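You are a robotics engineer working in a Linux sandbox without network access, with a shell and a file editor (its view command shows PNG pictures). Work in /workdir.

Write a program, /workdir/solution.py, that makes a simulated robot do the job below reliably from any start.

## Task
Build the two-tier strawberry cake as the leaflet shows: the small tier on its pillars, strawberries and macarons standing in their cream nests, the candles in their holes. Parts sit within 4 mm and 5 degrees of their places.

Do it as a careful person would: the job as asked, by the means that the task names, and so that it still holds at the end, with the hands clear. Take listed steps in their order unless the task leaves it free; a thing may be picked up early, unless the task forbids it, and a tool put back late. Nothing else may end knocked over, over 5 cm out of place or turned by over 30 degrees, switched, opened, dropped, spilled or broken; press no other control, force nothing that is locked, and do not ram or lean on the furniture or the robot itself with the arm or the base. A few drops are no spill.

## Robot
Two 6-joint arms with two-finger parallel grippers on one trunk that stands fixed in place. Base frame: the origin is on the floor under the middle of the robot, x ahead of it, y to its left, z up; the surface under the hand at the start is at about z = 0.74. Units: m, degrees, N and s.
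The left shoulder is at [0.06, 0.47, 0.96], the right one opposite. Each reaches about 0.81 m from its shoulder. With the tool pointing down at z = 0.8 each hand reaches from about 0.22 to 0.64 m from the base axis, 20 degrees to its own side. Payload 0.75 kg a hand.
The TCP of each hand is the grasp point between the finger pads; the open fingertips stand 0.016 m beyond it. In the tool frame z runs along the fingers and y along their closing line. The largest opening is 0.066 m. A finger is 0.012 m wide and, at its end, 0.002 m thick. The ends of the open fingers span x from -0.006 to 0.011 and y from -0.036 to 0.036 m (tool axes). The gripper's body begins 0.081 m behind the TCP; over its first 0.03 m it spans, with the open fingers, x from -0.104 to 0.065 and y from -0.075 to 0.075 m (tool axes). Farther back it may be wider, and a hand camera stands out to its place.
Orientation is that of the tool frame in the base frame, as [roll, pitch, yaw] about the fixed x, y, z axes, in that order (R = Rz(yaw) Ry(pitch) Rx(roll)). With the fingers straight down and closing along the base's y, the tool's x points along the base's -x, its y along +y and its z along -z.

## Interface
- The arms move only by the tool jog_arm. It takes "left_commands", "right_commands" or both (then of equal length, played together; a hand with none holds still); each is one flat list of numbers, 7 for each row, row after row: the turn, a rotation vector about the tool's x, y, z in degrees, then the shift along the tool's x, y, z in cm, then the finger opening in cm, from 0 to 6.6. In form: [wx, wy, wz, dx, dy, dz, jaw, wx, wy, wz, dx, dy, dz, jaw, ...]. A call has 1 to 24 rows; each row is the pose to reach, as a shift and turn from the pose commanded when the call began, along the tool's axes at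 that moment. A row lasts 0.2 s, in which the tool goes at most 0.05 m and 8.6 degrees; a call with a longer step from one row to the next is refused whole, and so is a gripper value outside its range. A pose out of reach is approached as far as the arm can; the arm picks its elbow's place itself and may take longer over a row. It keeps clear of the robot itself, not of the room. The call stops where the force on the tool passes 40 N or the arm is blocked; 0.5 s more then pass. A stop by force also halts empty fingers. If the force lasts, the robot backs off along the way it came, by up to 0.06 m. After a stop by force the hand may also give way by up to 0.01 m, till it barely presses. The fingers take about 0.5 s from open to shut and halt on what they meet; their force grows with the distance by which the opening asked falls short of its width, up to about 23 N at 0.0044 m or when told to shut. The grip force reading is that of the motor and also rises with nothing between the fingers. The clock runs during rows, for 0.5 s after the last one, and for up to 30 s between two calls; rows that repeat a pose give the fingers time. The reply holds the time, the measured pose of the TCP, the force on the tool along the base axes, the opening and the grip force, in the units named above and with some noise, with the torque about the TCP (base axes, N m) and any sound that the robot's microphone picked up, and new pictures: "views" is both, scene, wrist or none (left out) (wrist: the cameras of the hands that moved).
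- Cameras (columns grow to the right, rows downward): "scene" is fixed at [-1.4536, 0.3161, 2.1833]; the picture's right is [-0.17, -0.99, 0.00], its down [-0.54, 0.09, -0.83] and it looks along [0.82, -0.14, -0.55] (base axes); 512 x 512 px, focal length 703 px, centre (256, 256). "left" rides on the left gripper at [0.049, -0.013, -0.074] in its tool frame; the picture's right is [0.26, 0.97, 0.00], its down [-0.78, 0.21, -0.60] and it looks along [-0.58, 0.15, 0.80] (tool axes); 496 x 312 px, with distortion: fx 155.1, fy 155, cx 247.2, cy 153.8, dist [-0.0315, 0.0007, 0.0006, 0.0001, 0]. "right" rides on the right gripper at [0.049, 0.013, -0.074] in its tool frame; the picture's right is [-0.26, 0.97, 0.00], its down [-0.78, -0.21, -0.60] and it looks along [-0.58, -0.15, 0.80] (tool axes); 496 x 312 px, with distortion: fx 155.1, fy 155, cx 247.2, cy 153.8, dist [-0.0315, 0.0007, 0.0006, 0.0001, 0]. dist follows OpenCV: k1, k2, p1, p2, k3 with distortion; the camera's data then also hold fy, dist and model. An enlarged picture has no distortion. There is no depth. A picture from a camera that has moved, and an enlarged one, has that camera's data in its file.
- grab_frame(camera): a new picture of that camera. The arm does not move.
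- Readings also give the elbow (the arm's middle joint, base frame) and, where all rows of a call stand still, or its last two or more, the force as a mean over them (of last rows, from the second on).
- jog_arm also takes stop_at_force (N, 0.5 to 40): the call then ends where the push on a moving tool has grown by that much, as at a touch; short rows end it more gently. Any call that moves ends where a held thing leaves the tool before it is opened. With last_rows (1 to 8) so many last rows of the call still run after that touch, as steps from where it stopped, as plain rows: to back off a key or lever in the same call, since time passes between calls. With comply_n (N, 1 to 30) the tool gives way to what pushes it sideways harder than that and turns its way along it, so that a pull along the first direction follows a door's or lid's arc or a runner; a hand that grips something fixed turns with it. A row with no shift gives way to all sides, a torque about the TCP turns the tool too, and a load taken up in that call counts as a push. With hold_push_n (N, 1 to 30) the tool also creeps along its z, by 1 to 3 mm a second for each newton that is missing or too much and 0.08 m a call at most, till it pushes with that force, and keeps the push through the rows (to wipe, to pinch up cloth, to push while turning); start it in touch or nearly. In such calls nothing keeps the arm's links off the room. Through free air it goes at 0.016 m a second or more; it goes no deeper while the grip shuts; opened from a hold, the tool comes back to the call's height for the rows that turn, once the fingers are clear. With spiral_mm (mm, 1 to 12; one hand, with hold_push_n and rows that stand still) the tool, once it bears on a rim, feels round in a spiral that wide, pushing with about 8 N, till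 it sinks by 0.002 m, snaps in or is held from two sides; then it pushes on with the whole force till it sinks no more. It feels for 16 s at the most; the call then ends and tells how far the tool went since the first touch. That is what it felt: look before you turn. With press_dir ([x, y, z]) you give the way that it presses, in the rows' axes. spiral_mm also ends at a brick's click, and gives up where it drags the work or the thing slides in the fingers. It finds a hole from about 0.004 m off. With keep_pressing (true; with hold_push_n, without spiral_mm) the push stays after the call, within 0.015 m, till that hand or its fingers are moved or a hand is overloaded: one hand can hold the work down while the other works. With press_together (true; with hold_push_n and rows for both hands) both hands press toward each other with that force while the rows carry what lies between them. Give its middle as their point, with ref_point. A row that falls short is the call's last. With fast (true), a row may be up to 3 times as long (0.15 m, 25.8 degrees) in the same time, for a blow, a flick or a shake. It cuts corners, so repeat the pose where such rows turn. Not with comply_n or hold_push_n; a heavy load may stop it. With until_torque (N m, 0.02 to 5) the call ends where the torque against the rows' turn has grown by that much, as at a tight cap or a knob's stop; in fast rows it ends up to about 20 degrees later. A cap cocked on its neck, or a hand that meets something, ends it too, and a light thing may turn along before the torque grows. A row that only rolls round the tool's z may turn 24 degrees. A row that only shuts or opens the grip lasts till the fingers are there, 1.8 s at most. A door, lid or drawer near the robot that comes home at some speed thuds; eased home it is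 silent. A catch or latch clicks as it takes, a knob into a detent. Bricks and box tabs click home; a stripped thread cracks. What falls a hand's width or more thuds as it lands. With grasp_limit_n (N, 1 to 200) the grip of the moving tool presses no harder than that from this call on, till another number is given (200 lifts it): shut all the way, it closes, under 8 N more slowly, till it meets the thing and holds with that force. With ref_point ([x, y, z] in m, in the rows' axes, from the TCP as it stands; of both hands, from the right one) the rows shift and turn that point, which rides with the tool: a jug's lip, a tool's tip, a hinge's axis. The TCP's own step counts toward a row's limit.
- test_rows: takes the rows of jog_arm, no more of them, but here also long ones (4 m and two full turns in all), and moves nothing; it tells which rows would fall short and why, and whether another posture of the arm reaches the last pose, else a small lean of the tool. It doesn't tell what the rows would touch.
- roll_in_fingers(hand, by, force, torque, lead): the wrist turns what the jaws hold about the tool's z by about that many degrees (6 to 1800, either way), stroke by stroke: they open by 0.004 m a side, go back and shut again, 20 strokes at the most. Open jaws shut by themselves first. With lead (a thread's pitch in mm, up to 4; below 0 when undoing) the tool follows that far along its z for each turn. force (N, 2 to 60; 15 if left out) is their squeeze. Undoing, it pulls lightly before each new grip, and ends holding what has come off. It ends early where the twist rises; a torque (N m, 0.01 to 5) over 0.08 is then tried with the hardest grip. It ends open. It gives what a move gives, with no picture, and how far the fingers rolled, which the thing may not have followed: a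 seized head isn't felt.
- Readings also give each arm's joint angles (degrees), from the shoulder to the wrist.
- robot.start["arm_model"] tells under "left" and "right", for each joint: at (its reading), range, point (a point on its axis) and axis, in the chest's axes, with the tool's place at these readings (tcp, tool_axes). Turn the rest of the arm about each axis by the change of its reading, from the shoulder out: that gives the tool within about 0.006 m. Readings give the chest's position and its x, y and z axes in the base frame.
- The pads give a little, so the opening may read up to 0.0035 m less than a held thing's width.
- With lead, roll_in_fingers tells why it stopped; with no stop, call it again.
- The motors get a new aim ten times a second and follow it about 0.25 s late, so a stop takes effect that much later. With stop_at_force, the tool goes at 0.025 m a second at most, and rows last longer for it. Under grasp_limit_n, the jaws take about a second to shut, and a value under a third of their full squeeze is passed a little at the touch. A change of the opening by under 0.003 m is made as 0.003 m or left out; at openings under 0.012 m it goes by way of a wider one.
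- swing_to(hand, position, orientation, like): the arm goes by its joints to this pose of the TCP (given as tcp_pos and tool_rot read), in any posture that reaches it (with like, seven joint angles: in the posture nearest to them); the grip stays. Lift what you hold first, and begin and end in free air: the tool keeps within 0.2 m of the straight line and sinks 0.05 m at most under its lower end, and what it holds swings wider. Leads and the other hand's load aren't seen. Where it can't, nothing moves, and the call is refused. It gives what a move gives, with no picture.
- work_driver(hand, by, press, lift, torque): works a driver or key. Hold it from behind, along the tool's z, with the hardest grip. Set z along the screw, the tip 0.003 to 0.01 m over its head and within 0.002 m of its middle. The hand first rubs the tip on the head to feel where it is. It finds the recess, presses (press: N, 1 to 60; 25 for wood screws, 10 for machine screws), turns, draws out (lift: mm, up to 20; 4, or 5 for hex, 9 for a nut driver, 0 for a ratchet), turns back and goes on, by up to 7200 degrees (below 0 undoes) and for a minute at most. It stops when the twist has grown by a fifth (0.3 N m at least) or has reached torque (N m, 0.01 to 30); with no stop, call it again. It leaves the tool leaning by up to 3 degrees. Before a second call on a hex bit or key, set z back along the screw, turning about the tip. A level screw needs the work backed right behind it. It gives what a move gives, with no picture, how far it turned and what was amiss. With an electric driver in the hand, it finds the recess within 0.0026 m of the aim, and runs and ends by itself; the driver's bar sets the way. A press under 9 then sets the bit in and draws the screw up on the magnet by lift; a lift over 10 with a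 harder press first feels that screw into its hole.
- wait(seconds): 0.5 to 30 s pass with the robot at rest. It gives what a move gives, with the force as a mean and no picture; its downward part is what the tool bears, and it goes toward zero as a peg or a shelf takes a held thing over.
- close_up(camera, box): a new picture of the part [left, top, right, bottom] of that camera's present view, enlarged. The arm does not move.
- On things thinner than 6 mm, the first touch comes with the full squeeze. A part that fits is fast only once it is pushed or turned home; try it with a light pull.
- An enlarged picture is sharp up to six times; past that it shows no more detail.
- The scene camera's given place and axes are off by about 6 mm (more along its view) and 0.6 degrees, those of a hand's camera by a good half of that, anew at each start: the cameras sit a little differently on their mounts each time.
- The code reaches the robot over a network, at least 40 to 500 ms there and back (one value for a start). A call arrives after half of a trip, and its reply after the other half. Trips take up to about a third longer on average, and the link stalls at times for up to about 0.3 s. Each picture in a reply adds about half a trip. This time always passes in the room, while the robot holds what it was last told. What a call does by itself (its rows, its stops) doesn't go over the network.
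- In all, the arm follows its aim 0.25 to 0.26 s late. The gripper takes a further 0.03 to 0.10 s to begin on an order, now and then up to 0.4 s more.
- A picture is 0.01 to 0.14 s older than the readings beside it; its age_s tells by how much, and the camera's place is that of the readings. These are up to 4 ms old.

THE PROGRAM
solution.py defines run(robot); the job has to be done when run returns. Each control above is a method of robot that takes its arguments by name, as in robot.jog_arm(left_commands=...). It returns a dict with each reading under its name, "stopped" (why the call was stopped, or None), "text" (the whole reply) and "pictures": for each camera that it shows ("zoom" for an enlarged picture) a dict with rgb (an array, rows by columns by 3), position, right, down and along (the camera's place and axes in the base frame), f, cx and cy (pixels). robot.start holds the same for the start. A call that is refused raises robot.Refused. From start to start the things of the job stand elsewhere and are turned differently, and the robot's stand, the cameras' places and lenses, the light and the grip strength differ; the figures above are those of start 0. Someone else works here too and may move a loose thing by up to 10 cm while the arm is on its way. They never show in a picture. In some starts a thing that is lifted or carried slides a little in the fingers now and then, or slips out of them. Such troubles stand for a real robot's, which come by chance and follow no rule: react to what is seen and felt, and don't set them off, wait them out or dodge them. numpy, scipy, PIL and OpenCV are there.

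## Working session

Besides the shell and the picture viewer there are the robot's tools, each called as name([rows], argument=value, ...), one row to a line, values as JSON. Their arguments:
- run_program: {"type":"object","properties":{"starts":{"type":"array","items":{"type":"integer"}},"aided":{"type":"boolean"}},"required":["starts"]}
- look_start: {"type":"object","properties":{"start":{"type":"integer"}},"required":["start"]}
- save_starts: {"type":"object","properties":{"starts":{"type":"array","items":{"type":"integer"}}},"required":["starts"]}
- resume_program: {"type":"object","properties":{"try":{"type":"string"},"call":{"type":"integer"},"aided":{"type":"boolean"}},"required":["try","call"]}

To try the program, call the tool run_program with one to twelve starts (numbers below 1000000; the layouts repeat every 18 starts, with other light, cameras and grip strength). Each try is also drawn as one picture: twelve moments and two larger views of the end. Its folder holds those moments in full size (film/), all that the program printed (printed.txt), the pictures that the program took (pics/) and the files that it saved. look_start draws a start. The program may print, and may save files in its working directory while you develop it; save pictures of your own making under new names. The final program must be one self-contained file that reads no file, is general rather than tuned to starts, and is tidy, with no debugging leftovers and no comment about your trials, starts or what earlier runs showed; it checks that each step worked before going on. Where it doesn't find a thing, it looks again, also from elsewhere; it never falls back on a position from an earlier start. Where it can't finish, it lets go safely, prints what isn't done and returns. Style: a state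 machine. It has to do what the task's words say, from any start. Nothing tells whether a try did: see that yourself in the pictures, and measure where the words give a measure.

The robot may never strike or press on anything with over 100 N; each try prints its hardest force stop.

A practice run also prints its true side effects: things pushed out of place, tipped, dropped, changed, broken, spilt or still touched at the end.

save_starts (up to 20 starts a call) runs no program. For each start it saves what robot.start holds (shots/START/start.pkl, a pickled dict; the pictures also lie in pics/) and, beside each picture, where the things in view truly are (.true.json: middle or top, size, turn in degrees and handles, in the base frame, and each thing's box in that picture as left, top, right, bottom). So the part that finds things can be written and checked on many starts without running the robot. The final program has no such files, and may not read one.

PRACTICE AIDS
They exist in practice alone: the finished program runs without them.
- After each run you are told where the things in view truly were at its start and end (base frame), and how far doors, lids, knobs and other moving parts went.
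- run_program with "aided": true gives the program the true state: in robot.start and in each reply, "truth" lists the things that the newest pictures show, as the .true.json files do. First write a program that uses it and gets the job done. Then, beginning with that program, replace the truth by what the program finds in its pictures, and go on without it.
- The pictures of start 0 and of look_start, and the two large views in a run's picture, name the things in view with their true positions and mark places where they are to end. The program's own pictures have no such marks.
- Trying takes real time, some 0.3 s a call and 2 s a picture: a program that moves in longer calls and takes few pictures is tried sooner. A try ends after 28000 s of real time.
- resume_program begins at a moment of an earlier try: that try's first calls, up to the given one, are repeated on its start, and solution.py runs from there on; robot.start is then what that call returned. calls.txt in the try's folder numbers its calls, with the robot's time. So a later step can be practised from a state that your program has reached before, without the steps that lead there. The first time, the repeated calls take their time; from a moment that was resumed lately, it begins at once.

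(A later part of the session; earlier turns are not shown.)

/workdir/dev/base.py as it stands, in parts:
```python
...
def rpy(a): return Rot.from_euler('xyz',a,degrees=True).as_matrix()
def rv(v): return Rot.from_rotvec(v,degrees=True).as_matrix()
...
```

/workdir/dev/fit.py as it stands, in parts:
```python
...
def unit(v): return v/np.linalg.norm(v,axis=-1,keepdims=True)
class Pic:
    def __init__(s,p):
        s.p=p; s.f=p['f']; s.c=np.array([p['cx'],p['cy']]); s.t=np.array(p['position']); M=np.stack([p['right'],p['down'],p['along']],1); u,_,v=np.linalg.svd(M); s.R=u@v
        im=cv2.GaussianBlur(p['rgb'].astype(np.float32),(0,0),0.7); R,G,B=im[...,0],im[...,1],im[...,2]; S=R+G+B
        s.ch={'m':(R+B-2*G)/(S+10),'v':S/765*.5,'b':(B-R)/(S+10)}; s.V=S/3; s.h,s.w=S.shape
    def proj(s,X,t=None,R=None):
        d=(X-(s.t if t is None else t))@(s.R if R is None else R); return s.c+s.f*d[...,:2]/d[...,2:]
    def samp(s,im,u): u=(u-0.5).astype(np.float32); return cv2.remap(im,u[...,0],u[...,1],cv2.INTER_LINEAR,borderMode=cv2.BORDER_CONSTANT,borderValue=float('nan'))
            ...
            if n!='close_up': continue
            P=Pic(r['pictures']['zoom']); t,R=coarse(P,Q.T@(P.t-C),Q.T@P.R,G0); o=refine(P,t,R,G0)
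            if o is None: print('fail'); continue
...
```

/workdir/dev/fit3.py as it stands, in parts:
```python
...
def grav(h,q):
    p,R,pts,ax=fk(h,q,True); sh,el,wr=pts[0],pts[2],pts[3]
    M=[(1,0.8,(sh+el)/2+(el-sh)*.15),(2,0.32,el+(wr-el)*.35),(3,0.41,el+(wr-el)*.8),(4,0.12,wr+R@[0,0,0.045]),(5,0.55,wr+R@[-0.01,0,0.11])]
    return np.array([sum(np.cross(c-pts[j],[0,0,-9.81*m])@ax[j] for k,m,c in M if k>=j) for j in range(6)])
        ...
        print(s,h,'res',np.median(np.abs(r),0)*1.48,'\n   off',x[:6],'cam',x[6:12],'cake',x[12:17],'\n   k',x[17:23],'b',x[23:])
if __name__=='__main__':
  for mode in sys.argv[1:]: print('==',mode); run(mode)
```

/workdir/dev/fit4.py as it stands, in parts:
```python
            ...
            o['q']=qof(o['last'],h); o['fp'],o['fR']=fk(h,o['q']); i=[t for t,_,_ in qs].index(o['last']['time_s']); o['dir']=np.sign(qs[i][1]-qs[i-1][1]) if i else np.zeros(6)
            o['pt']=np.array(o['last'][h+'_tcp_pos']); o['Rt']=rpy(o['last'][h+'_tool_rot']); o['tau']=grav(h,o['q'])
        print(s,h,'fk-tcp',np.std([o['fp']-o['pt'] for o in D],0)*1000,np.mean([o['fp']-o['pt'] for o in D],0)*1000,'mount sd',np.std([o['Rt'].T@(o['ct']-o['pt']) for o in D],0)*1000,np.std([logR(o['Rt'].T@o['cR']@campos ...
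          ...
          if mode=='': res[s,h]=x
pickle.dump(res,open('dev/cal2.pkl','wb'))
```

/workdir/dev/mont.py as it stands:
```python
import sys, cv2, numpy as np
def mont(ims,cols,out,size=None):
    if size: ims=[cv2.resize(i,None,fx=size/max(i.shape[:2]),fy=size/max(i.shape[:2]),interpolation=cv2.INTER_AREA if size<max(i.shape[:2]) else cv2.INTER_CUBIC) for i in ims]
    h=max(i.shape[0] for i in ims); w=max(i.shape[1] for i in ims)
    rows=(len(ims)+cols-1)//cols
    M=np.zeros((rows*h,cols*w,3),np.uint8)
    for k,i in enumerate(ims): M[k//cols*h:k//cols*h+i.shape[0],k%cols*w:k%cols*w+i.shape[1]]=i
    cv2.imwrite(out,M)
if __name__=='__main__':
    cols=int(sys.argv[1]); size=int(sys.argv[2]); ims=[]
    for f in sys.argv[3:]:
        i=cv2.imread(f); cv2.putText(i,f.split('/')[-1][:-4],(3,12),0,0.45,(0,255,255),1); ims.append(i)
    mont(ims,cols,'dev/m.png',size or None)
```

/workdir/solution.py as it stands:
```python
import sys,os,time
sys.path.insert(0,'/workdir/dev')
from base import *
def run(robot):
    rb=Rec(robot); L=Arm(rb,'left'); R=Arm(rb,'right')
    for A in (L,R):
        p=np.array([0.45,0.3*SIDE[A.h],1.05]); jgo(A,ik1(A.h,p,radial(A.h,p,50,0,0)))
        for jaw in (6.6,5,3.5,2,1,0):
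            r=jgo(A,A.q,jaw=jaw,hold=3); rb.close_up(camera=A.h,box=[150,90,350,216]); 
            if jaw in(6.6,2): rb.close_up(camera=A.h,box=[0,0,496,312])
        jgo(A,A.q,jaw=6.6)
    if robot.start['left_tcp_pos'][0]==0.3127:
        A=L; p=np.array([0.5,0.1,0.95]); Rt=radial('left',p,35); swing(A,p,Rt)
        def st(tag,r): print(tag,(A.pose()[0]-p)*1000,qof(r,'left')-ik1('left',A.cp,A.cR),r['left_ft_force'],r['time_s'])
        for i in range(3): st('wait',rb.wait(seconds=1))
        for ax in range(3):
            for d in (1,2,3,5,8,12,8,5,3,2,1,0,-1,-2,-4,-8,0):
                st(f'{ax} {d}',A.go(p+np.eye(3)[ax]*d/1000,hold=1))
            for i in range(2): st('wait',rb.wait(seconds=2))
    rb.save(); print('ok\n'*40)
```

View /workdir/dev/m.png

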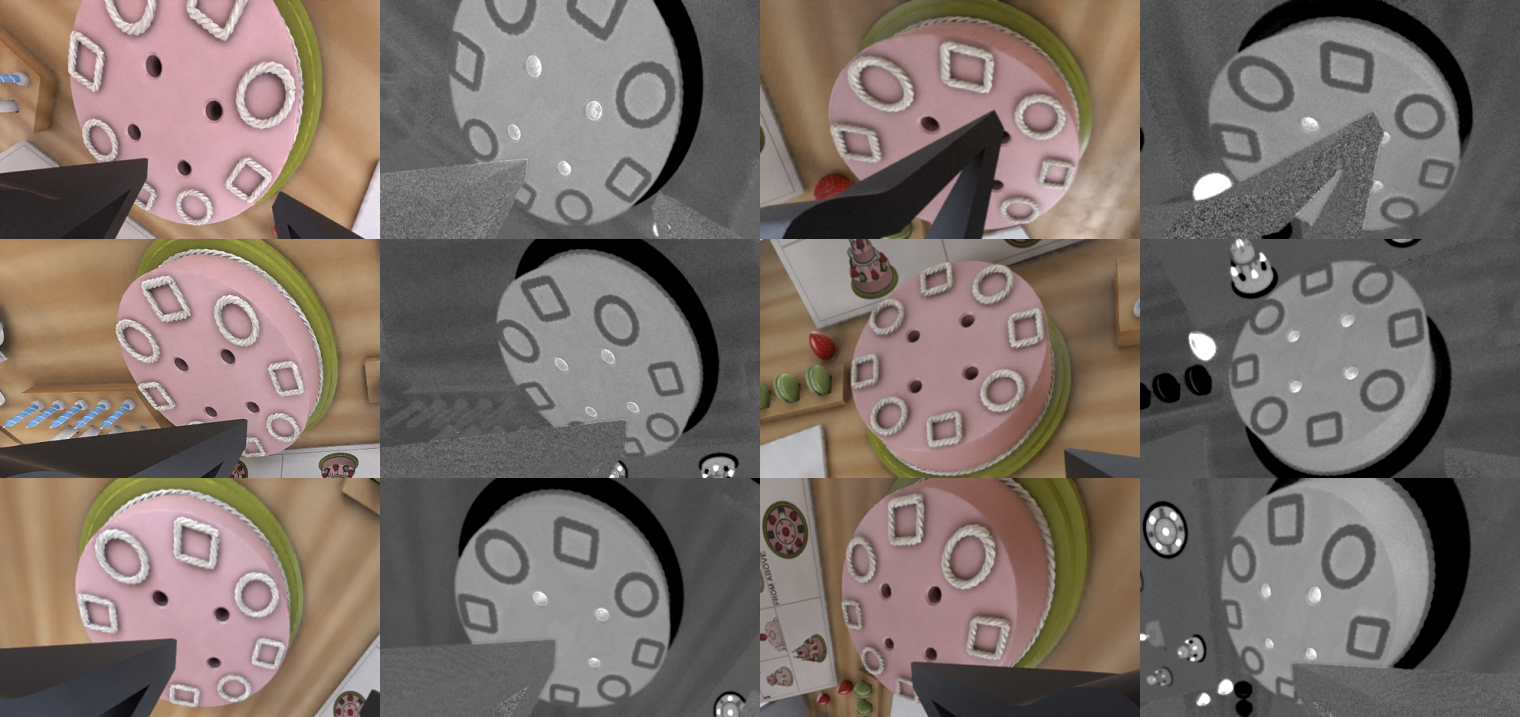

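```bash
cd /workdir; sed -i "s/^if __name__=='__main__':/if __name__=='__main__':\n    import os\n    if os.path.exists('dev\/m.png'): os.remove('dev\/m.png')/" dev/mont.py; cat > dev/fric.py <<'E'
import sys; sys.path.insert(0,'/workdir/dev')
from fit3 import *
np.set_printoptions(precision=2)
for s in (12,2,7):
    log=pickle.load(open(f'runs/009_start{s}/log.pkl','rb'))
    for h in ('left','right'):
      def f(y,show=False):
        cp=np.array(log[0][2][h+'_tcp_pos'])+y[:3]/1000; cR=rv(y[3:])@DOWN; qc=qof(log[0][2],h); D=[]; out=[]
        for i,(n,k,r) in enumerate(log):
            if n=='jog_arm' and h+'_commands' in k:
                row=np.array(k[h+'_commands'][-7:]); cp=cp+cR@row[3:6]/100; cR=cR@rv(row[:3])
                q=min(ik(h,cp,cR) or [qof(r,h)],key=lambda q:np.abs(q-qof(r,h)).sum())
                if i+1<len(log) and log[i+1][0]=='close_up': D.append((qof(r,h)-q,qof(r,h)-qc,grav(h,q),qof(r,h)))
                qc=qof(r,h)
        E,M,T,Q=map(np.array,zip(*D))
        for j in range(6):
            ok=(np.abs(M[:,j])>2.5)&(Q[:,4]>25); d=np.sign(M[ok,j]); A=np.stack([T[ok,j],-d,-d*np.abs(T[ok,j])*(j==1)],1)
            x=np.linalg.solve(A.T@A+1e-2*np.eye(3),A.T@E[ok,j]); out.append(A@x-E[ok,j])
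            if show: print(' |',x,'%.2f'%np.std(out[-1]),end='')
        return np.concatenate(out)
      S=least_squares(f,np.zeros(6),diff_step=None,x_scale=1,loss='soft_l1',f_scale=.2); print('\n',s,h,S.x); f(S.x,True)
E
python3 dev/fric.py; python3 dev/mont.py 4 380 $(ls runs/010_start12/pics/*_zoom.png|head -8) $(ls runs/010_start7/pics/*_zoom.png|tail -8|head -4)
```

```text
 12 left [-0.62  0.62  6.51  0.09  0.09 -0.08]
 | [0.   0.26 0.  ] 0.15 | [ 0.19 -0.22  0.14] 0.28 | [0.09 0.42 0.  ] 0.50 | [ 1.25 -0.02  0.  ] 0.13 | [0.87 0.14 0.  ] 0.27 | [-2.62  0.34  0.  ] 0.21
 12 right [ 0.74 -0.4   7.34  0.4   0.15 -0.23]
 | [0.  0.2 0. ] 0.16 | [0.19 0.38 0.06] 0.20 | [0.2  0.45 0.  ] 0.30 | [0.99 0.12 0.  ] 0.14 | [0.25 0.09 0.  ] 0.25 | [-1.88  0.27  0.  ] 0.21
 2 left [ 1.08 -1.44  9.79 -0.26 -0.14 -0.08]
 | [0.   0.18 0.  ] 0.20 | [ 0.18  0.88 -0.02] 0.44 | [0.2  0.38 0.  ] 0.76 | [1.04 0.04 0.  ] 0.24 | [0.18 0.15 0.  ] 0.36 | [-1.84  0.38  0.  ] 0.30
 2 right [-0.14 -2.8  11.01 -0.17 -0.16 -0.33]
 | [0.   0.22 0.  ] 0.18 | [0.22 0.15 0.1 ] 0.26 | [0.06 0.42 0.  ] 0.55 | [0.94 0.12 0.  ] 0.27 | [0.75 0.06 0.  ] 0.37 | [-4.82  0.28  0.  ] 0.38
 7 left [ 0.5  -0.44  8.01 -0.14 -0.14 -0.19]
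 | [0.   0.16 0.  ] 0.15 | [0.17 0.1  0.09] 0.20 | [0.24 0.49 0.  ] 0.33 | [1.41 0.07 0.  ] 0.15 | [0.63 0.06 0.  ] 0.25 | [-1.98  0.36  0.  ] 0.20
 7 right [ 2.08  0.07 10.51 -0.21 -0.2  -0.25]
 | [0.   0.17 0.  ] 0.15 | [0.14 0.21 0.08] 0.23 | [0.24 0.45 0.  ] 0.41 | [0.9  0.09 0.  ] 0.19 | [0.49 0.09 0.  ] 0.28 | [-1.43  0.37  0.  ] 0.24
```

View /workdir/dev/m.png

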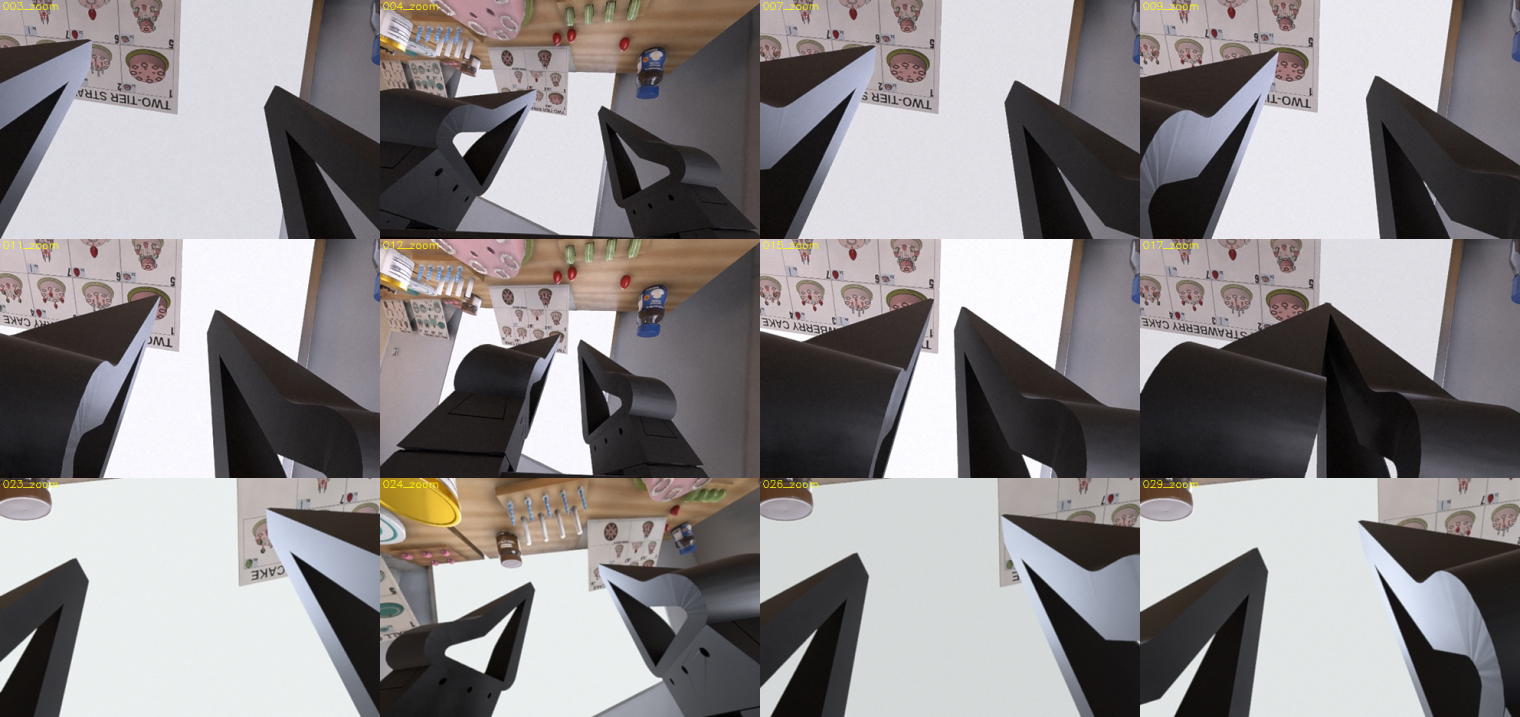

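```bash
cd /workdir; cat > dev/fing.py <<'E'
import sys; sys.path.insert(0,'/workdir/dev')
from fit import *; from mont import mont
np.set_printoptions(precision=2)
cal=pickle.load(open('dev/cal2.pkl','rb')); D=[]
for s in (12,2,7):
    log=pickle.load(open(f'runs/010_start{s}/log.pkl','rb')); st=log[0][2]
    for n,k,r in log[1:]:
        if n=='jog_arm': last=r
        if n=='close_up' and k['box'][0]>0:
            h=k['camera']; x=cal[s,h]; P0=st['pictures'][h]; Rt=rpy(st[h+'_tool_rot']); c=Rt.T@(P0['position']-st[h+'_tcp_pos']); M=Rt.T@np.stack([P0['right'],P0['down'],P0['along']],1)
            P=Pic(r['pictures']['zoom']); P.t=c+x[6:9]/1000; P.R=rv(x[9:12])@M; w=last[h+'_gripper_width']
            if w>0.005: D.append((s,h,P,w))
            if k['box'][0]>0 and w>0.06: print(s,h,'true mount',P.t*1000,'given',c*1000,w)
# edges in mm: (x,y,z) of both ends
g=np.array([-0.5,0,16,-14,1,-20, 5.5,2,16,15,17,-20, ],float)
def edges(g,w,sgn):
    t=np.linspace(.05,.95,20)[:,None]; X=[];N=[];T=[]
    a,b,c,d=g[:3],g[3:6],g[6:9],g[9:12]
    for p,q,n,tt in ((a,b,[0,-1,0],t),(c,d,[0,1,0],t),(a,np.r_[c[0],a[1],c[2]],[0,-1,1],t[4:16:2])):
        X.append(p+tt*(q-p)); N.append(np.tile(n,(len(tt),1))); T.append(np.tile(q-p,(len(tt),1)))
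    m=np.array([1,sgn,1]); return (np.vstack(X)/1000+[0,w/2,0])*m,np.vstack(N)*m,np.vstack(T)*m
def meas(P,g,w,rng):
    out=[]
    for sgn in (1,-1):
        X,N,T=edges(g,w,sgn); u=P.proj(X); tt=unit(P.proj(X+1e-4*unit(T))-u); n=np.stack([tt[:,1],-tt[:,0]],1); n*=np.sign(((P.proj(X+1e-4*N)-u)*n).sum(1))[:,None]
        k=np.arange(-rng-3,rng+3.01,.5); V=P.samp(P.V,u[:,None]+k[None,:,None]*n[:,None])
        ker=np.array([-1,-2,-3,-3,-2,0,2,3,3,2,1.])/11; gr=np.nan_to_num(np.stack([V[:,i:i+len(k)-10] for i in range(11)],-1)@ker)
        i=np.clip(np.argmax(gr,1),1,gr.shape[1]-2); a=np.arange(len(i)); g0,g1,g2=gr[a,i-1],gr[a,i],gr[a,i+1]
        ok=(g1>35)&(g1>=g0)&(g1>=g2)&(V[a,i]<110); d=k[5:-5][i]+.25*(g0-g2)/np.minimum(g0-2*g1+g2,-1e-9); out.append((sgn,ok,(u+d[:,None]*n),n))
    return out
free=[0,1,3,4,6,7,9,10]
for rng in (25,15,8,4,3,3):
    Ms=[meas(P,g,w,rng) for s,h,P,w in D]
    def f(x,per=False):
        gg=g.copy(); gg[free]+=x[:8]; gg[[2,8]]+=x[8]; o=[]
        for (s,h,P,w),M in zip(D,Ms):
            e=x[9:].reshape(-1,3)[(12,2,7).index(s)*2+(h=='right')]
            o.append(np.concatenate([((P.proj(edges(gg,w,sg)[0],P.t+e/1000)-u)*n).sum(1)[ok] for sg,ok,u,n in M]))
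        return (gg,o) if per else np.r_[np.concatenate(o),x[9:]*3,x[:9]*.1]
    S=least_squares(f,np.zeros(27),loss='cauchy',f_scale=rng/6); g,o=f(S.x,True); print(g,len(S.fun),np.median(np.abs(S.fun)))
print(S.x[9:].reshape(-1,3)); print(np.array([np.median(np.abs(r)) for r in o]))
ims=[]
for i in (0,3,25):
    s,h,P,w=D[i]; im=P.p['rgb'][...,::-1].copy(); e=S.x[9:].reshape(-1,3)[(12,2,7).index(s)*2+(h=='right')]
    for sg in (1,-1):
        for u in P.proj(edges(g,w,sg)[0],P.t+e/1000): cv2.circle(im,tuple(int(x) for x in u),1,(0,0,255),-1)
    ims.append(im)
mont(ims,3,'dev/m.png')
E
python3 dev/fing.py
```

```text
12 left true mount [ 49.84 -12.39 -75.69] given [ 48.   -12.83 -73.15] 0.066
12 right true mount [ 46.86  12.49 -74.46] given [ 48.23  13.08 -73.97] 0.066
2 left true mount [ 50.21 -12.91 -70.83] given [ 49.03 -12.96 -73.23] 0.066
2 right true mount [ 51.38  14.99 -73.55] given [ 49.26  12.38 -73.69] 0.066
7 left true mount [ 44.46 -11.71 -66.82] given [ 48.67 -12.32 -73.03] 0.0661
7 right true mount [ 45.96  15.94 -73.9 ] given [ 49.06  13.15 -73.9 ] 0.0661
[ -1.47   0.94  15.84 -12.27   3.69 -20.     9.12  -0.43  15.84  16.46  15.02 -20.  ] 2544 0.7171473029196171
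[ -1.53   0.74  16.03 -14.05   4.22 -20.     9.02  -0.09  16.03  16.31  15.62 -20.  ] 2522 0.5091998531825475
[ -1.54   0.39  16.46 -14.7    4.08 -20.     8.68   0.96  16.46  16.04  16.85 -20.  ] 2305 0.26604021944208567
[ -1.21   0.21  16.26 -14.67   4.07 -20.     8.85   1.32  16.26  16.14  17.19 -20.  ] 2035 0.20297413679123422
[ -1.22   0.21  16.33 -14.72   4.08 -20.     8.86   1.36  16.33  16.12  17.37 -20.  ] 1670 0.17667874851319249
[ -1.23   0.2   16.33 -14.73   4.08 -20.     8.87   1.36  16.33  16.12  17.38 -20.  ] 1659 0.17415440606292068
[[ 1.01  0.27 -0.1 ]
 [ 0.58 -0.48  0.49]
 [-0.14  0.5  -0.8 ]
 [-0.11  0.3  -0.07]
 [ 0.46 -0.15  0.09]
 [ 0.03 -0.76  0.45]]
[0.06 0.07 0.11 0.15 0.2  0.06 0.13 0.1  0.15 0.18 0.08 0.1  0.09 0.14 0.16 0.25 0.22 0.11 0.17 0.11 0.64 0.28 0.34 0.49 0.39 0.5  0.3  0.19 0.17 0.09]
```

View /workdir/dev/m.png

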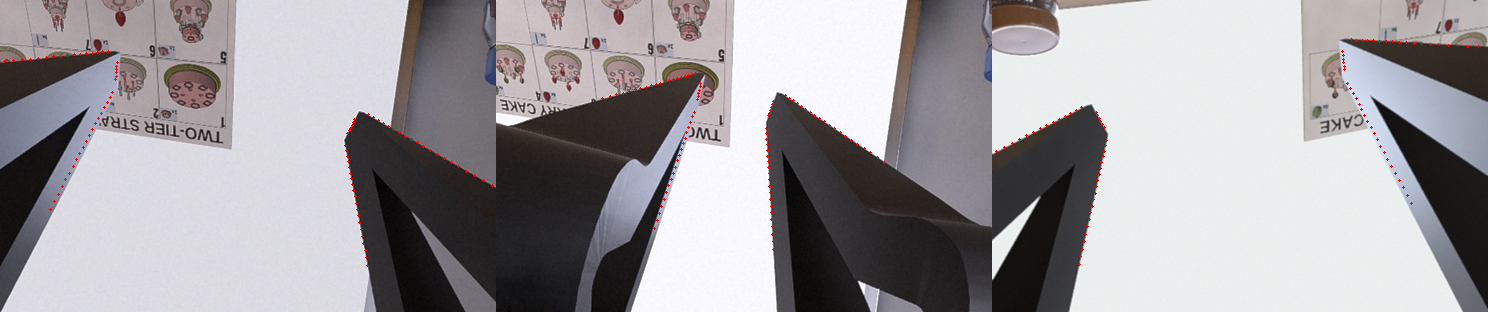

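```bash
cd /workdir; python3 - <<'E'
s=open('dev/fing.py').read()
s=s.replace("g=np.array([-0.5,0,16,-14,1,-20, 5.5,2,16,15,17,-20, ],float)","g=np.tile([-1.2,.2,16.3,-14.7,4.1,-20,8.9,1.4,16.3,16.1,17.4,-20],2)")
s=s.replace("    a,b,c,d=g[:3]","    g=g[:12] if sgn>0 else g[12:]\n    a,b,c,d=g[:3]").replace("(g1>35)","(g1>20)").replace("&(V[a,i]<110)","")
s=s.replace("free=[0,1,3,4,6,7,9,10]","free=[0,1,3,4,6,7,9,10]; free+=[i+12 for i in free]").replace("x[:8]; gg[[2,8]]+=x[8]","x[:16]; gg[[2,8]]+=x[16]; gg[[14,20]]+=x[17]").replace("x[9:]","x[18:]").replace("x[:9]","x[:18]").replace("np.zeros(27)","np.zeros(36)").replace("(25,15,8,4,3,3)","(12,8,6,4,3,3)")
open('dev/fing.py','w').write(s)
E
python3 dev/fing.py | tail -9
```

```text
[ -1.05   0.08  15.84 -15.1    4.21 -20.     8.77   2.17  15.84  15.99  17.79 -20.    -1.15  -0.2   16.08 -14.08   3.4  -20.     8.54   2.28  16.08  15.82  17.87 -20.  ] 1831 0.20541645998390945
[ -1.04   0.07  15.64 -15.06   4.22 -20.     8.73   2.36  15.64  15.81  18.03 -20.    -1.17  -0.21  16.03 -14.05   3.38 -20.     8.66   1.84  16.03  15.64  18.34 -20.  ] 1865 0.203648648225454
[[ 1.25  0.09 -0.93]
 [ 0.66 -0.05  0.07]
 [-0.06  0.43 -1.14]
 [-0.16  0.62 -0.07]
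 [ 0.79 -0.41 -0.84]
 [ 0.05 -0.38  0.17]]
[0.23 0.15 0.12 0.18 0.28 0.08 0.11 0.08 0.19 0.25 0.18 0.15 0.15 0.23 0.2  0.22 0.19 0.09 0.17 0.23 0.28 0.57 0.33 0.34 0.23 0.44 0.28 0.19 0.36 0.21]
```

```bash
cd /workdir; mkdir -p src; cat > src/10_geometry.py <<'E'
import cv2
import numpy as np
from scipy import ndimage
from scipy.optimize import least_squares
from scipy.spatial.transform import Rotation

X, Y, Z = np.eye(3)
MM = 0.001


class Trouble(Exception):
    """A step did not work; the state machine decides how to go on."""


# ---------------------------------------------------------------------------
# Poses (4 x 4 matrices; metres and degrees; most helpers work on stacks)
# ---------------------------------------------------------------------------

def norm(v):
    return np.linalg.norm(v, axis=-1)


def unit(v):
    return v / np.maximum(norm(v), 1e-12)[..., None]


def pose(rotation=np.eye(3), position=np.zeros(3)):
    rotation, position = np.asarray(rotation, float), np.asarray(position, float)
    T = np.zeros(np.broadcast_shapes(rotation.shape[:-2], position.shape[:-1]) + (4, 4))
    T[..., :3, :3], T[..., :3, 3], T[..., 3, 3] = rotation, position, 1
    return T


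def shift(position):
    return pose(position=position)


def turn(axis, degrees):
    """Turn about the x, y or z axis (axis = 0, 1, 2)."""
    angle = np.radians(degrees)
    i, j = (axis + 1) % 3, (axis + 2) % 3
    T = np.zeros(np.shape(angle) + (4, 4))
    T[..., axis, axis] = T[..., 3, 3] = 1
    T[..., i, i] = T[..., j, j] = np.cos(angle)
    T[..., j, i], T[..., i, j] = np.sin(angle), -np.sin(angle)
    return T


def invert(T):
    back = np.swapaxes(T[..., :3, :3], -1, -2)
    return pose(back, -(back @ T[..., :3, 3:])[..., 0])


def apply(T, points):
    """Points [n, 3] carried by each of the poses T: [..., n, 3]."""
    return np.asarray(points, float) @ np.swapaxes(T[..., :3, :3], -1, -2) + T[..., None, :3, 3]


def place_of(T):
    return T[..., :3, 3]


def axis_of(T):
    return T[..., :3, 2]


def nudge(x):
    """Pose from a shift in mm and a rotation vector in degrees."""
    x = np.asarray(x, float)
    return pose(Rotation.from_rotvec(x[..., 3:], degrees=True).as_matrix(), x[..., :3] * MM)


def as_nudge(T):
    turned = Rotation.from_matrix(T[..., :3, :3]).as_rotvec(degrees=True)
    return np.concatenate([place_of(T) / MM, turned], -1)


def blend(A, B, t):
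    """Poses on the straight way from A to B."""
    return A @ nudge(np.multiply.outer(t, as_nudge(invert(A) @ B)))


def frame_along(axis, position=np.zeros(3)):
    """A frame whose z is the axis and whose y is level."""
    axis = unit(np.asarray(axis, float))
    side = np.cross(Z, axis)
    side = unit(np.where(norm(side)[..., None] < 1e-6, Y, side))
    return pose(np.stack([np.cross(side, axis), side, axis], -1), position)


def angle_between(a, b):
    return np.degrees(np.arccos(np.clip(np.sum(unit(a) * unit(b), -1), -1, 1)))


def heading(v):
    return np.degrees(np.arctan2(v[..., 1], v[..., 0]))


def circle(count, start=0.0):
    angle = np.radians(start) + np.arange(count) * 2 * np.pi / count
    return np.stack([np.cos(angle), np.sin(angle), 0 * angle], -1)


def combinations(*choices):
    return [c.ravel() for c in np.meshgrid(*choices, indexing='ij')]


def ease(t):
    return t * t * (3 - 2 * t)
E
cat > src/20_arm.py <<'E'
# ---------------------------------------------------------------------------
# The arms: kinematics, and motion that makes up for sag and joint friction
# ---------------------------------------------------------------------------

UPPER_ARM = np.array([0.0595, 0, 0.3])
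FOREARM = 0.3
WRIST_TO_TCP = 0.1998
JOINT_LOW = np.array([-120, -70, 25, -165, 9, -167.0])
JOINT_HIGH = np.array([120, 66, 160, 165, 120, 167.0])
PARK = np.array([0, -35, 110, 0, 85, 0.0])
OPEN = 0.066
SAG = np.array([0, 0.18, 0.22, 1.1, 0.6, 0])             # degrees per N m of weight
FRICTION = np.array([0.35, 0.7, 0.62, 0.25, 0.25, 0.35])   # half the dead band, degrees


class Arm:
    """One arm. Poses and joints are true ones: the readings plus calibrated offsets."""

    def __init__(self, robot, name):
        self.robot, self.name = robot, name
        self.side = 1 if name == 'left' else -1
        self.shoulder = np.array([0.06, 0.47 * self.side, 0.96])
        self.offsets = np.zeros(6)
        self.load = (0.0, np.zeros(3))          # mass and its place in the tool frame
        self.held = None
        self.take(robot.start)
        self.stated_mount = invert(self.read_pose) @ camera_pose(robot.start['pictures'][name])
        self.mount = self.stated_mount
        self.jaw = self.width
        # For each joint: reading - aim = lag . (1, weight torque, -direction of travel)
        self.lag = np.stack([np.zeros(6), SAG, FRICTION], 1)
        self.lag_doubt = np.stack([np.diag([0.1, 0.3 * s, 0.3 * f]) ** 2 for s, f in zip(SAG, FRICTION)])
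        self.forget_aim()

    # Kinematics

    def links(self, q):
        """The frames of the six joints and of the tool."""
        q, s = np.asarray(q, float), self.side
        steps = [shift(self.shoulder) @ turn(2, -s * q[..., 0]), turn(1, q[..., 1]),
                 shift(UPPER_ARM) @ turn(1, q[..., 2]), shift(FOREARM * Z) @ turn(2, -s * q[..., 3]),
                 turn(1, q[..., 4]), turn(2, -s * q[..., 5]), shift(WRIST_TO_TCP * Z)]
        frames = steps[:1]
        for step in steps[1:]:
            frames.append(frames[-1] @ step)
        return frames

    def forward(self, q):
        return self.links(q)[-1]

    def solve(self, T):
        """Joint angles for tool poses; nan where the arm is too short."""
        s, upper = self.side, norm(UPPER_ARM)
        wrist = place_of(T) - WRIST_TO_TCP * axis_of(T) - self.shoulder
        cosine = (norm(wrist) ** 2 - upper ** 2 - FOREARM ** 2) / (2 * upper * FOREARM)
        bend = np.arccos(np.where(np.abs(cosine) <= 1, cosine, np.nan))
        kink = np.arctan2(UPPER_ARM[0], UPPER_ARM[2])
        lean = (np.arctan2(norm(wrist[..., :2]), wrist[..., 2]) - kink
                - np.arctan2(FOREARM * np.sin(bend), upper + FOREARM * np.cos(bend)))
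        M = invert(turn(2, heading(wrist)) @ turn(1, np.degrees(lean + bend + kink))) @ T
        return np.degrees(np.stack([
            -s * np.arctan2(wrist[..., 1], wrist[..., 0]), lean, bend + kink,
            -s * np.arctan2(M[..., 1, 2], M[..., 0, 2]), np.arccos(np.clip(M[..., 2, 2], -1, 1)),
            -s * np.arctan2(M[..., 2, 1], -M[..., 2, 0])], -1))

    def within_limits(self, q, slack=0.0):
        read = q - self.offsets
        return np.all((read > JOINT_LOW - slack) & (read < JOINT_HIGH + slack), -1)

    def weight_torques(self, q):
        frames = self.links(q)
        masses = [(1, 0.8, 0.65 * UPPER_ARM), (2, 0.32, 0.105 * Z), (3, 0.41, -0.06 * Z), (4, 0.12, 0.045 * Z),
                  (5, 0.55, [-0.01, 0, 0.11]), (6, *self.load)]
        torques = np.zeros(np.shape(q))
        for j in range(1, 6):
            axis = frames[j][..., :3, 1] if j in (1, 2, 4) else -self.side * axis_of(frames[j])
            for link, mass, at in masses:
                if link >= j:
                    lever = place_of(frames[link] @ shift(at)) - place_of(frames[j])
                    torques[..., j] += np.sum(np.cross(lever, -9.81 * mass * Z) * axis, -1)
        return torques

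    @property
    def q(self):
        return self.read_q + self.offsets

    @property
    def tool(self):
        return self.forward(self.q)

    # Talking to the robot

    def take(self, reply):
        turned = Rotation.from_euler('xyz', reply[self.name + '_tool_rot'], degrees=True)
        self.read_pose = pose(turned.as_matrix(), reply[self.name + '_tcp_pos'])
        self.width = reply[self.name + '_gripper_width']
        self.force = np.array(reply[self.name + '_ft_force'])
        rounded = np.delete(np.array(reply[self.name + '_joint angles'], float), 2)
        finer = self.solve(self.read_pose)
        self.read_q = finer if np.all(np.abs(finer - rounded) < 1.5) else rounded

    def aims(self, read_q, direction):
        lag = self.lag[:, 0] + self.lag[:, 1] * self.weight_torques(read_q) - self.lag[:, 2] * direction
        return read_q - lag

    def forget_aim(self):
        """The robot has set its own aim (at the start or at a stop): take it to be where the arm is."""
        self.aim = self.aims(self.read_q, 0)
        self.aim_known = False

    def renew_aim(self):
        """In free air: give the robot an absolute aim, since rows only count from the last one."""
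        aim = self.aims(self.read_q, 0)
        T = self.forward(aim)
        angles = Rotation.from_matrix(T[:3, :3]).as_euler('xyz', degrees=True)
        try:
            self.take(self.robot.swing_to(hand=self.name, position=place_of(T).tolist(),
                                          orientation=angles.tolist(), like=np.insert(aim, 2, 0).tolist()))
        except self.robot.Refused:
            return
        self.aim, self.aim_known = aim, True

    def send(self, aims, **options):
        """Play joint aims as rows; raises Trouble where the robot ends the call early."""
        aims = list(aims)
        while aims:
            rows, begin = [], self.forward(self.aim)
            while aims and len(rows) < 24:
                step = as_nudge(invert(self.forward(self.aim)) @ self.forward(aims[0]))
                size = max(norm(step[:3]) / 47, norm(step[3:]) / 8.2)
                self.aim = aims.pop(0) if size <= 1 else self.aim + (aims[0] - self.aim) / np.ceil(size + 0.1)
                row = as_nudge(invert(begin) @ self.forward(self.aim))
                rows.append([*row[3:], *row[:3] / 10, float(np.clip(self.jaw * 100, 0, 6.6))])
            try:
                reply = self.robot.jog_arm(**{self.name + '_commands': np.ravel(rows).tolist()}, **options)
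            except self.robot.Refused as refusal:
                self.forget_aim()
                raise Trouble(f'the {self.name} arm refused a move: {refusal}')
            self.take(reply)
            if reply['stopped'] or 'out of reach' in reply['text']:
                self.forget_aim()
                raise Trouble(f"the {self.name} arm stopped: {reply['stopped'] or 'out of reach'}")

    def follow(self, path, learn=True, **options):
        """Move through true joint angles, one set for each row, beginning at the present ones."""
        path = np.asarray(path) - self.offsets
        speed = np.diff(path, axis=0)
        travel = np.abs(speed).sum(0)
        speed = speed / np.maximum(np.abs(speed).max(0), 1e-9)
        direction = np.clip(speed * 20, -1, 1) * (travel > 0.02)
        direction = np.vstack([direction[:1], direction, direction[-1:], direction[-1:], np.zeros(6)])
        path = np.vstack([path, np.tile(path[-1], (3, 1))])
        before = self.read_q
        self.send(self.aims(path, direction), **options)
        if learn:
            self.learn(before, path[-1], direction[-2])

    def learn(self, before, wanted, direction):
        """Refine each joint's sag and friction from where it came to rest (a Kalman filter)."""
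        torques = self.weight_torques(wanted)
        for j in np.nonzero(np.abs(direction) == 1)[0]:
            travel = abs(wanted[j] - before[j])
            self.lag_doubt[j] += np.diag([1, 0, 0.5]) * (0.02 + 0.004 * min(travel, 20)) ** 2
            terms = np.array([1, torques[j], -direction[j]])
            gain = self.lag_doubt[j] @ terms
            gain /= terms @ gain + (0.02 + 0.006 * min(travel, 20)) ** 2
            self.lag[j] += gain * np.clip(self.read_q[j] - wanted[j], -0.6, 0.6)
            self.lag_doubt[j] -= np.outer(gain, terms @ self.lag_doubt[j])

    def swing(self, goal):
        """Move straight in joint space."""
        way = self.forward(np.linspace(self.q, goal, 21))
        steps = as_nudge(invert(way[:-1]) @ way[1:])
        rows = max(norm(steps[:, :3]).max() * 20 / 28, norm(steps[:, 3:]).max() * 20 / 5.3,
                   np.abs(goal - self.q).max() / 6)
        self.follow(self.q + np.outer(ease(np.linspace(0, 1, int(rows) + 4)), goal - self.q))

    def glide(self, goal, speed=0.04, **options):
        """Move the tool along a straight line."""
        step = as_nudge(invert(self.tool) @ goal)
        rows = max(norm(step[:3]) * MM / speed / 0.2, norm(step[3:]) / 3)
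        path = self.solve(blend(self.tool, goal, ease(np.linspace(0, 1, int(rows) + 3))))
        if not self.within_limits(path, slack=3.5).all() or np.abs(np.diff(path, axis=0)).max() > 25:
            raise Trouble(f'the {self.name} arm cannot follow that line')
        self.follow(path, **options)

    def settle(self, goal, within=0.5 * MM, speed=0.04, tries=5, point=np.zeros(3)):
        """Glide to a pose, then correct until a point of the tool is that close to its place."""
        for _ in range(tries):
            self.glide(goal, speed)
            miss = norm(apply(self.tool, [point]) - apply(goal, [point]))[0]
            if miss < within:
                break
        return miss

    def set_jaw(self, opening, force=None):
        self.jaw = opening
        self.send([self.aim] * 3, **({} if force is None else {'grasp_limit_n': force}))

    def look(self, box=(0, 0, 496, 312)):
        """An enlarged picture, with the true pose of the camera."""
        picture = self.robot.close_up(camera=self.name, box=[int(b) for b in box])['pictures']['zoom']
        finer = self.solve(camera_pose(picture) @ invert(self.stated_mount))
        if np.all(np.abs(finer - self.read_q) < 1.5):
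            self.read_q = finer
        return View(picture, self)


def camera_pose(picture):
    u, _, v = np.linalg.svd(np.stack([picture['right'], picture['down'], picture['along']], 1))
    return pose(u @ v, picture['position'])
E
cat > dev/build.sh <<'E'
#!/bin/bash
# usage: dev/build.sh [experiment.py]  -> solution.py
cd /workdir; python3 - "$@" <<'P'
import glob,sys
parts=[open(f).read().strip('\n') for f in sorted(glob.glob('src/*.py'))]
lib='\n\n\n'.join(parts)+'\n'
open('dev/lib.py','w').write(lib)
if len(sys.argv)>1: lib+='\n\n'+open('dev/devtools.py').read()+'\n\n'+open(sys.argv[1]).read()
open('solution.py','w').write(lib); compile(lib,'solution.py','exec')
P
E
chmod +x dev/build.sh
cat > dev/devtools.py <<'E'
import pickle, time, traceback
np.set_printoptions(precision=2,suppress=True,linewidth=200)
class Rec:
    def __init__(s,robot):
        s.r=robot; s.log=[('start',{},robot.start)]; s.start=robot.start; s.Refused=robot.Refused; s.last=robot.start
    def __getattr__(s,n):
        def f(**k):
            r=getattr(s.r,n)(**k); s.log.append((n,k,r))
            if 'time_s' in r: s.last=r
            return r
        return f
    def save(s,name='log.pkl'): pickle.dump(s.log,open(name,'wb'))
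def radial(arm,p,tilt,roll=0,daz=0):
    p=np.asarray(p,float); return shift(p)@turn(2,heading(p-arm.shoulder)+daz)@turn(1,180-tilt)@turn(2,roll)
def truth(r,name): return [t for t in r['truth'] if name in t['name']]
def run(robot):
    rb=Rec(robot)
    try: experiment(rb)
    except Exception: print(traceback.format_exc()[-1200:])
    rb.save(); print('.'*1600)
E
cat > dev/e1.py <<'E'
def experiment(rb):
    L=Arm(rb,'left'); R=Arm(rb,'right'); rng=np.random.default_rng(0)
    for A in (L,R): A.renew_aim(); A.swing(PARK)
    for A in (L,R):
        for k in range(5):
            T=radial(A,[rng.uniform(.45,.55),A.side*rng.uniform(0,.1),0.97],rng.uniform(40,50),0,rng.uniform(-15,15)); A.swing(A.solve(T))
            e=lambda T:(place_of(A.tool)-place_of(T))/MM
            print('swing',e(T),A.q-A.solve(T)); s=''
            for i in range(4): A.glide(T); s+=' %.2f'%norm(e(T))
            print('  settle',s); s=''
            for dz in (-0.03,-0.04,-0.05,-0.055,-0.06,-0.08):
                G=shift(dz*Z)@T; A.glide(G); s+=str(e(G))
            print('  down',s); s=''
            for d in ([1,0,0],[0,1,0],[-1,-1,0],[2,2,0],[0,0,2],[0,0,30]):
                G=shift(np.array(d)*MM)@G; A.glide(G); s+=' %.2f'%norm(e(G))
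            print('  small',s)
        print(A.lag.T); A.swing(PARK)
E
dev/build.sh dev/e1.py
```

```text
(no output)
```

run_program(starts=[2], aided=true)

```text
start 2: the program ran to its end; ended at 407 s after 180 calls; force stops 0; side effects: none; picture: runs/011_start2/film.png
truly, at the start (base frame, m): large cake tier middle [0.551, 0.06, 0.781], turned -89.0 degrees; small cake tier middle [0.417, -0.315, 0.774], turned 168.0 degrees; cake pillar middle [0.634, -0.161, 0.798], turned -94.0 degrees; cake pillar middle [0.63, -0.212, 0.798], turned -94.0 degrees; cake pillar middle [0.626, -0.264, 0.798], turned -94.0 degrees; cake pillar middle [0.622, -0.316, 0.798], turned -94.0 degrees; birthday candle middle [0.583, -0.143, 0.788], turned -94.0 degrees; birthday candle middle [0.58, -0.188, 0.788], turned -94.0 degrees; birthday candle middle [0.576, -0.234, 0.788], turned -94.0 degrees; birthday candle middle [0.572, -0.28, 0.788], turned -94.0 degrees; birthday candle middle [0.569, -0.326, 0.788], turned -94.0 degrees; hulled strawberry middle [0.658, 0.256, 0.759], turned 38.0 degrees; hulled strawberry middle [0.343, 0.127, 0.759], turned 118.0 degrees; hulled strawberry middle [0.354, -0.05, 0.759], turned 96.0 degrees; hulled strawberry middle [0.556, 0.498, 0.759], turned -2.0 degrees; hulled strawberry middle [0.436, 0.298, 0.767], turned 118.0 degrees
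truly, at the end (base frame, m): large cake tier middle [0.551, 0.06, 0.781], turned -89.0 degrees; small cake tier middle [0.417, -0.315, 0.774], turned 168.0 degrees; cake pillar middle [0.634, -0.161, 0.798], turned -94.0 degrees; cake pillar middle [0.63, -0.212, 0.798], turned -94.0 degrees; cake pillar middle [0.626, -0.264, 0.798], turned -94.0 degrees; cake pillar middle [0.622, -0.316, 0.798], turned -94.0 degrees; birthday candle middle [0.583, -0.143, 0.788], turned -94.0 degrees; birthday candle middle [0.58, -0.188, 0.788], turned -94.0 degrees; birthday candle middle [0.576, -0.234, 0.788], turned -94.0 degrees; birthday candle middle [0.572, -0.28, 0.788], turned -94.0 degrees; birthday candle middle [0.569, -0.326, 0.788], turned -94.0 degrees; hulled strawberry middle [0.658, 0.256, 0.759], turned 38.0 degrees; hulled strawberry middle [0.343, 0.127, 0.759], turned 118.0 degrees; hulled strawberry middle [0.354, -0.05, 0.759], turned 96.0 degrees; hulled strawberry middle [0.556, 0.498, 0.759], turned -2.0 degrees; hulled strawberry middle [0.436, 0.298, 0.767], turned 118.0 degrees
7 3.85 1.34 0.92 1.56
swing [-1.05  0.75 -1.8 ] [ 0.05  0.19 -0.2   0.65  0.45 -0.96]
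  settle  0.98 0.49 0.89 0.78
  down [-0.95  0.05 -0.3 ][0.05 0.15 1.6 ][ 0.55 -0.25 -1.8 ][-0.15 -0.25  1.4 ][-0.45 -0.65  1.1 ][-0.15 -0.55  0.5 ]
  small  0.79 1.74 2.87 1.91 1.40 3.45
swing [ 0.59 -1.95  0.3 ] [-0.17 -0.17  0.18 -0.01  0.05  0.03]
  settle  3.01 2.51 1.00 1.27
  down [-0.01  0.75  1.7 ][-1.41  0.25  0.4 ][ 0.49  0.15 -0.6 ][ 0.89 -0.25  1.2 ][ 0.19  0.15 -1.5 ][-0.31 -0.65  1.2 ]
  small  2.20 1.11 1.77 1.26 2.01 1.32
swing [2.42 3.35 4.3 ] [ 0.19  0.22 -0.76 -1.27 -0.21  1.04]
  settle  1.31 1.48 1.57 2.35
  down [-1.38  0.45 -0.1 ][-0.58  0.35  1.2 ][-0.68  0.15 -1.6 ][-0.58  0.35  0.6 ][ 0.82 -1.05 -0.4 ][ 0.62 -0.45 -0.  ]
  small  1.73 1.17 0.82 2.25 2.14 0.65
[[ 0.07  0.14  0.37  0.16  0.15 -0.04]
 [ 0.    0.14  0.1   1.22  0.5   0.  ]
 [ 0.26  0.74  0.34  0.33  0.18  0.31]]
...................................................................................................................................................................................................................................................................................................................................................................................................................................................................................................................................................................................................................................................................................................................................................................................................................................................................................................................................................................................................................................................................................................................................................................................................................................................................................................................................................................................................................................................................................................................................................................................................................................................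.............
```

```bash
cd /workdir; cat > dev/p.sh <<'E'
#!/bin/bash
d=$(ls -d /workdir/runs/*_start$1* | tail -1); grep -v '^\.\.\.\.' $d/printed.txt | sed 's/  */ /g'
E
chmod +x dev/p.sh; dev/p.sh
```

```text
swing [ 2.3 -0.98 5.7 ] [-0.12 -0.04 -0.73 0.21 0.12 -0.22]
 settle 1.47 4.00 1.69 1.41
 down [0.2 0.92 1. ][0.9 0.32 0.4 ][ 0. -0.68 0.4 ][-0.1 0.12 0.1 ][ 0.3 -0.78 -0.2 ][ 0.2 -0.28 1.3 ]
 small 2.55 3.38 2.96 2.64 1.21 3.08
swing [-0.73 0.52 0.6 ] [-0.03 -0.28 0.46 0.06 -0.44 0.01]
 settle 1.65 1.12 1.67 2.77
 down [ 1.27 0.42 -0.6 ][-0.23 -1.08 1.3 ][-1.03 -0.88 -0.3 ][0.57 0.62 0.8 ][ 0.47 0.52 -0.8 ][ 1.17 -0.38 1.6 ]
 small 1.78 1.66 0.54 2.31 1.15 2.90
swing [-1.06 -0.91 -0.3 ] [0.1 0.01 0.01 0.1 0.1 0.17]
 settle 2.12 1.07 0.70 0.64
 down [-1.06 -1.21 1.6 ][ 0.54 -0.01 0.6 ][-1.06 0.09 -1. ][0.64 0.09 0.5 ][1.14 1.09 0.1 ][ 0.24 0.69 -0.3 ]
 small 1.61 0.62 1.66 3.59 0.88 1.66
swing [0.26 0.54 2.2 ] [-0.11 -0.21 0.04 0.37 0.04 -0.17]
 settle 1.54 1.35 2.86 1.69
 down [-0.74 -0.86 1.5 ][1.66 1.24 2.3 ][-0.74 2.14 -2.7 ][ 0.16 -0.36 0.2 ][-1.44 -1.16 -2.6 ][ 0.36 -1.86 1. ]
 small 0.68 1.12 2.46 1.59 2.15 0.85
swing [ 0.18 -0.85 -1. ] [ 0.06 0.15 -0.01 -0.02 -0.24 -0.06]
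 settle 1.10 0.63 1.30 0.97
 down [ 0.08 -0.25 1.8 ][ 0.68 -1.95 0.6 ][1.28 1.05 0.1 ][ 1.48 -0.35 2.3 ][-0.52 -0.45 0.3 ][-0.92 2.05 -1.3 ]
 small 3.01 0.74 2.63 3.74 1.31 2.48
[[ 0.13 -0.43 -0.02 -0.25 -0.34 0.3 ]
 [ 0. 0.19 0.3 0.82 0.78 0. ]
 [ 0.33 0.72 0.45 0.22 -0.61 0.13]]
swing [1.97 2.63 6.3 ] [ 0.09 -0.09 -0.62 -0.31 -0.33 0.1 ]
 settle 2.55 1.90 1.50 0.85
 down [ 0.27 -0.67 0.1 ][-0.23 -0.07 0.5 ][ 1.37 -0.27 0.5 ][-0.13 -0.77 0.8 ][-1.33 -0.87 -5. ][0.27 1.43 1.3 ]
 small 0.96 1.12 0.97 1.50 5.11 2.67
swing [-1.14 2.17 2.7 ] [ 0.17 -0.19 0.12 0.92 -0.38 -0.74]
 settle 2.74 1.55 1.18 1.05
 down [-0.84 -0.93 0.5 ][0.76 0.67 0.5 ][ 0.06 -1.23 -1.2 ][-0.14 0.27 0.2 ][ 0.36 0.57 -0.8 ][0.56 1.97 1.5 ]
 small 2.44 0.87 3.85 1.34 0.92 1.56
swing [-1.05 0.75 -1.8 ] [ 0.05 0.19 -0.2 0.65 0.45 -0.96]
 settle 0.98 0.49 0.89 0.78
 down [-0.95 0.05 -0.3 ][0.05 0.15 1.6 ][ 0.55 -0.25 -1.8 ][-0.15 -0.25 1.4 ][-0.45 -0.65 1.1 ][-0.15 -0.55 0.5 ]
 small 0.79 1.74 2.87 1.91 1.40 3.45
swing [ 0.59 -1.95 0.3 ] [-0.17 -0.17 0.18 -0.01 0.05 0.03]
 settle 3.01 2.51 1.00 1.27
 down [-0.01 0.75 1.7 ][-1.41 0.25 0.4 ][ 0.49 0.15 -0.6 ][ 0.89 -0.25 1.2 ][ 0.19 0.15 -1.5 ][-0.31 -0.65 1.2 ]
 small 2.20 1.11 1.77 1.26 2.01 1.32
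swing [2.42 3.35 4.3 ] [ 0.19 0.22 -0.76 -1.27 -0.21 1.04]
 settle 1.31 1.48 1.57 2.35
 down [-1.38 0.45 -0.1 ][-0.58 0.35 1.2 ][-0.68 0.15 -1.6 ][-0.58 0.35 0.6 ][ 0.82 -1.05 -0.4 ][ 0.62 -0.45 -0. ]
 small 1.73 1.17 0.82 2.25 2.14 0.65
[[ 0.07 0.14 0.37 0.16 0.15 -0.04]
 [ 0. 0.14 0.1 1.22 0.5 0. ]
 [ 0.26 0.74 0.34 0.33 0.18 0.31]]
```

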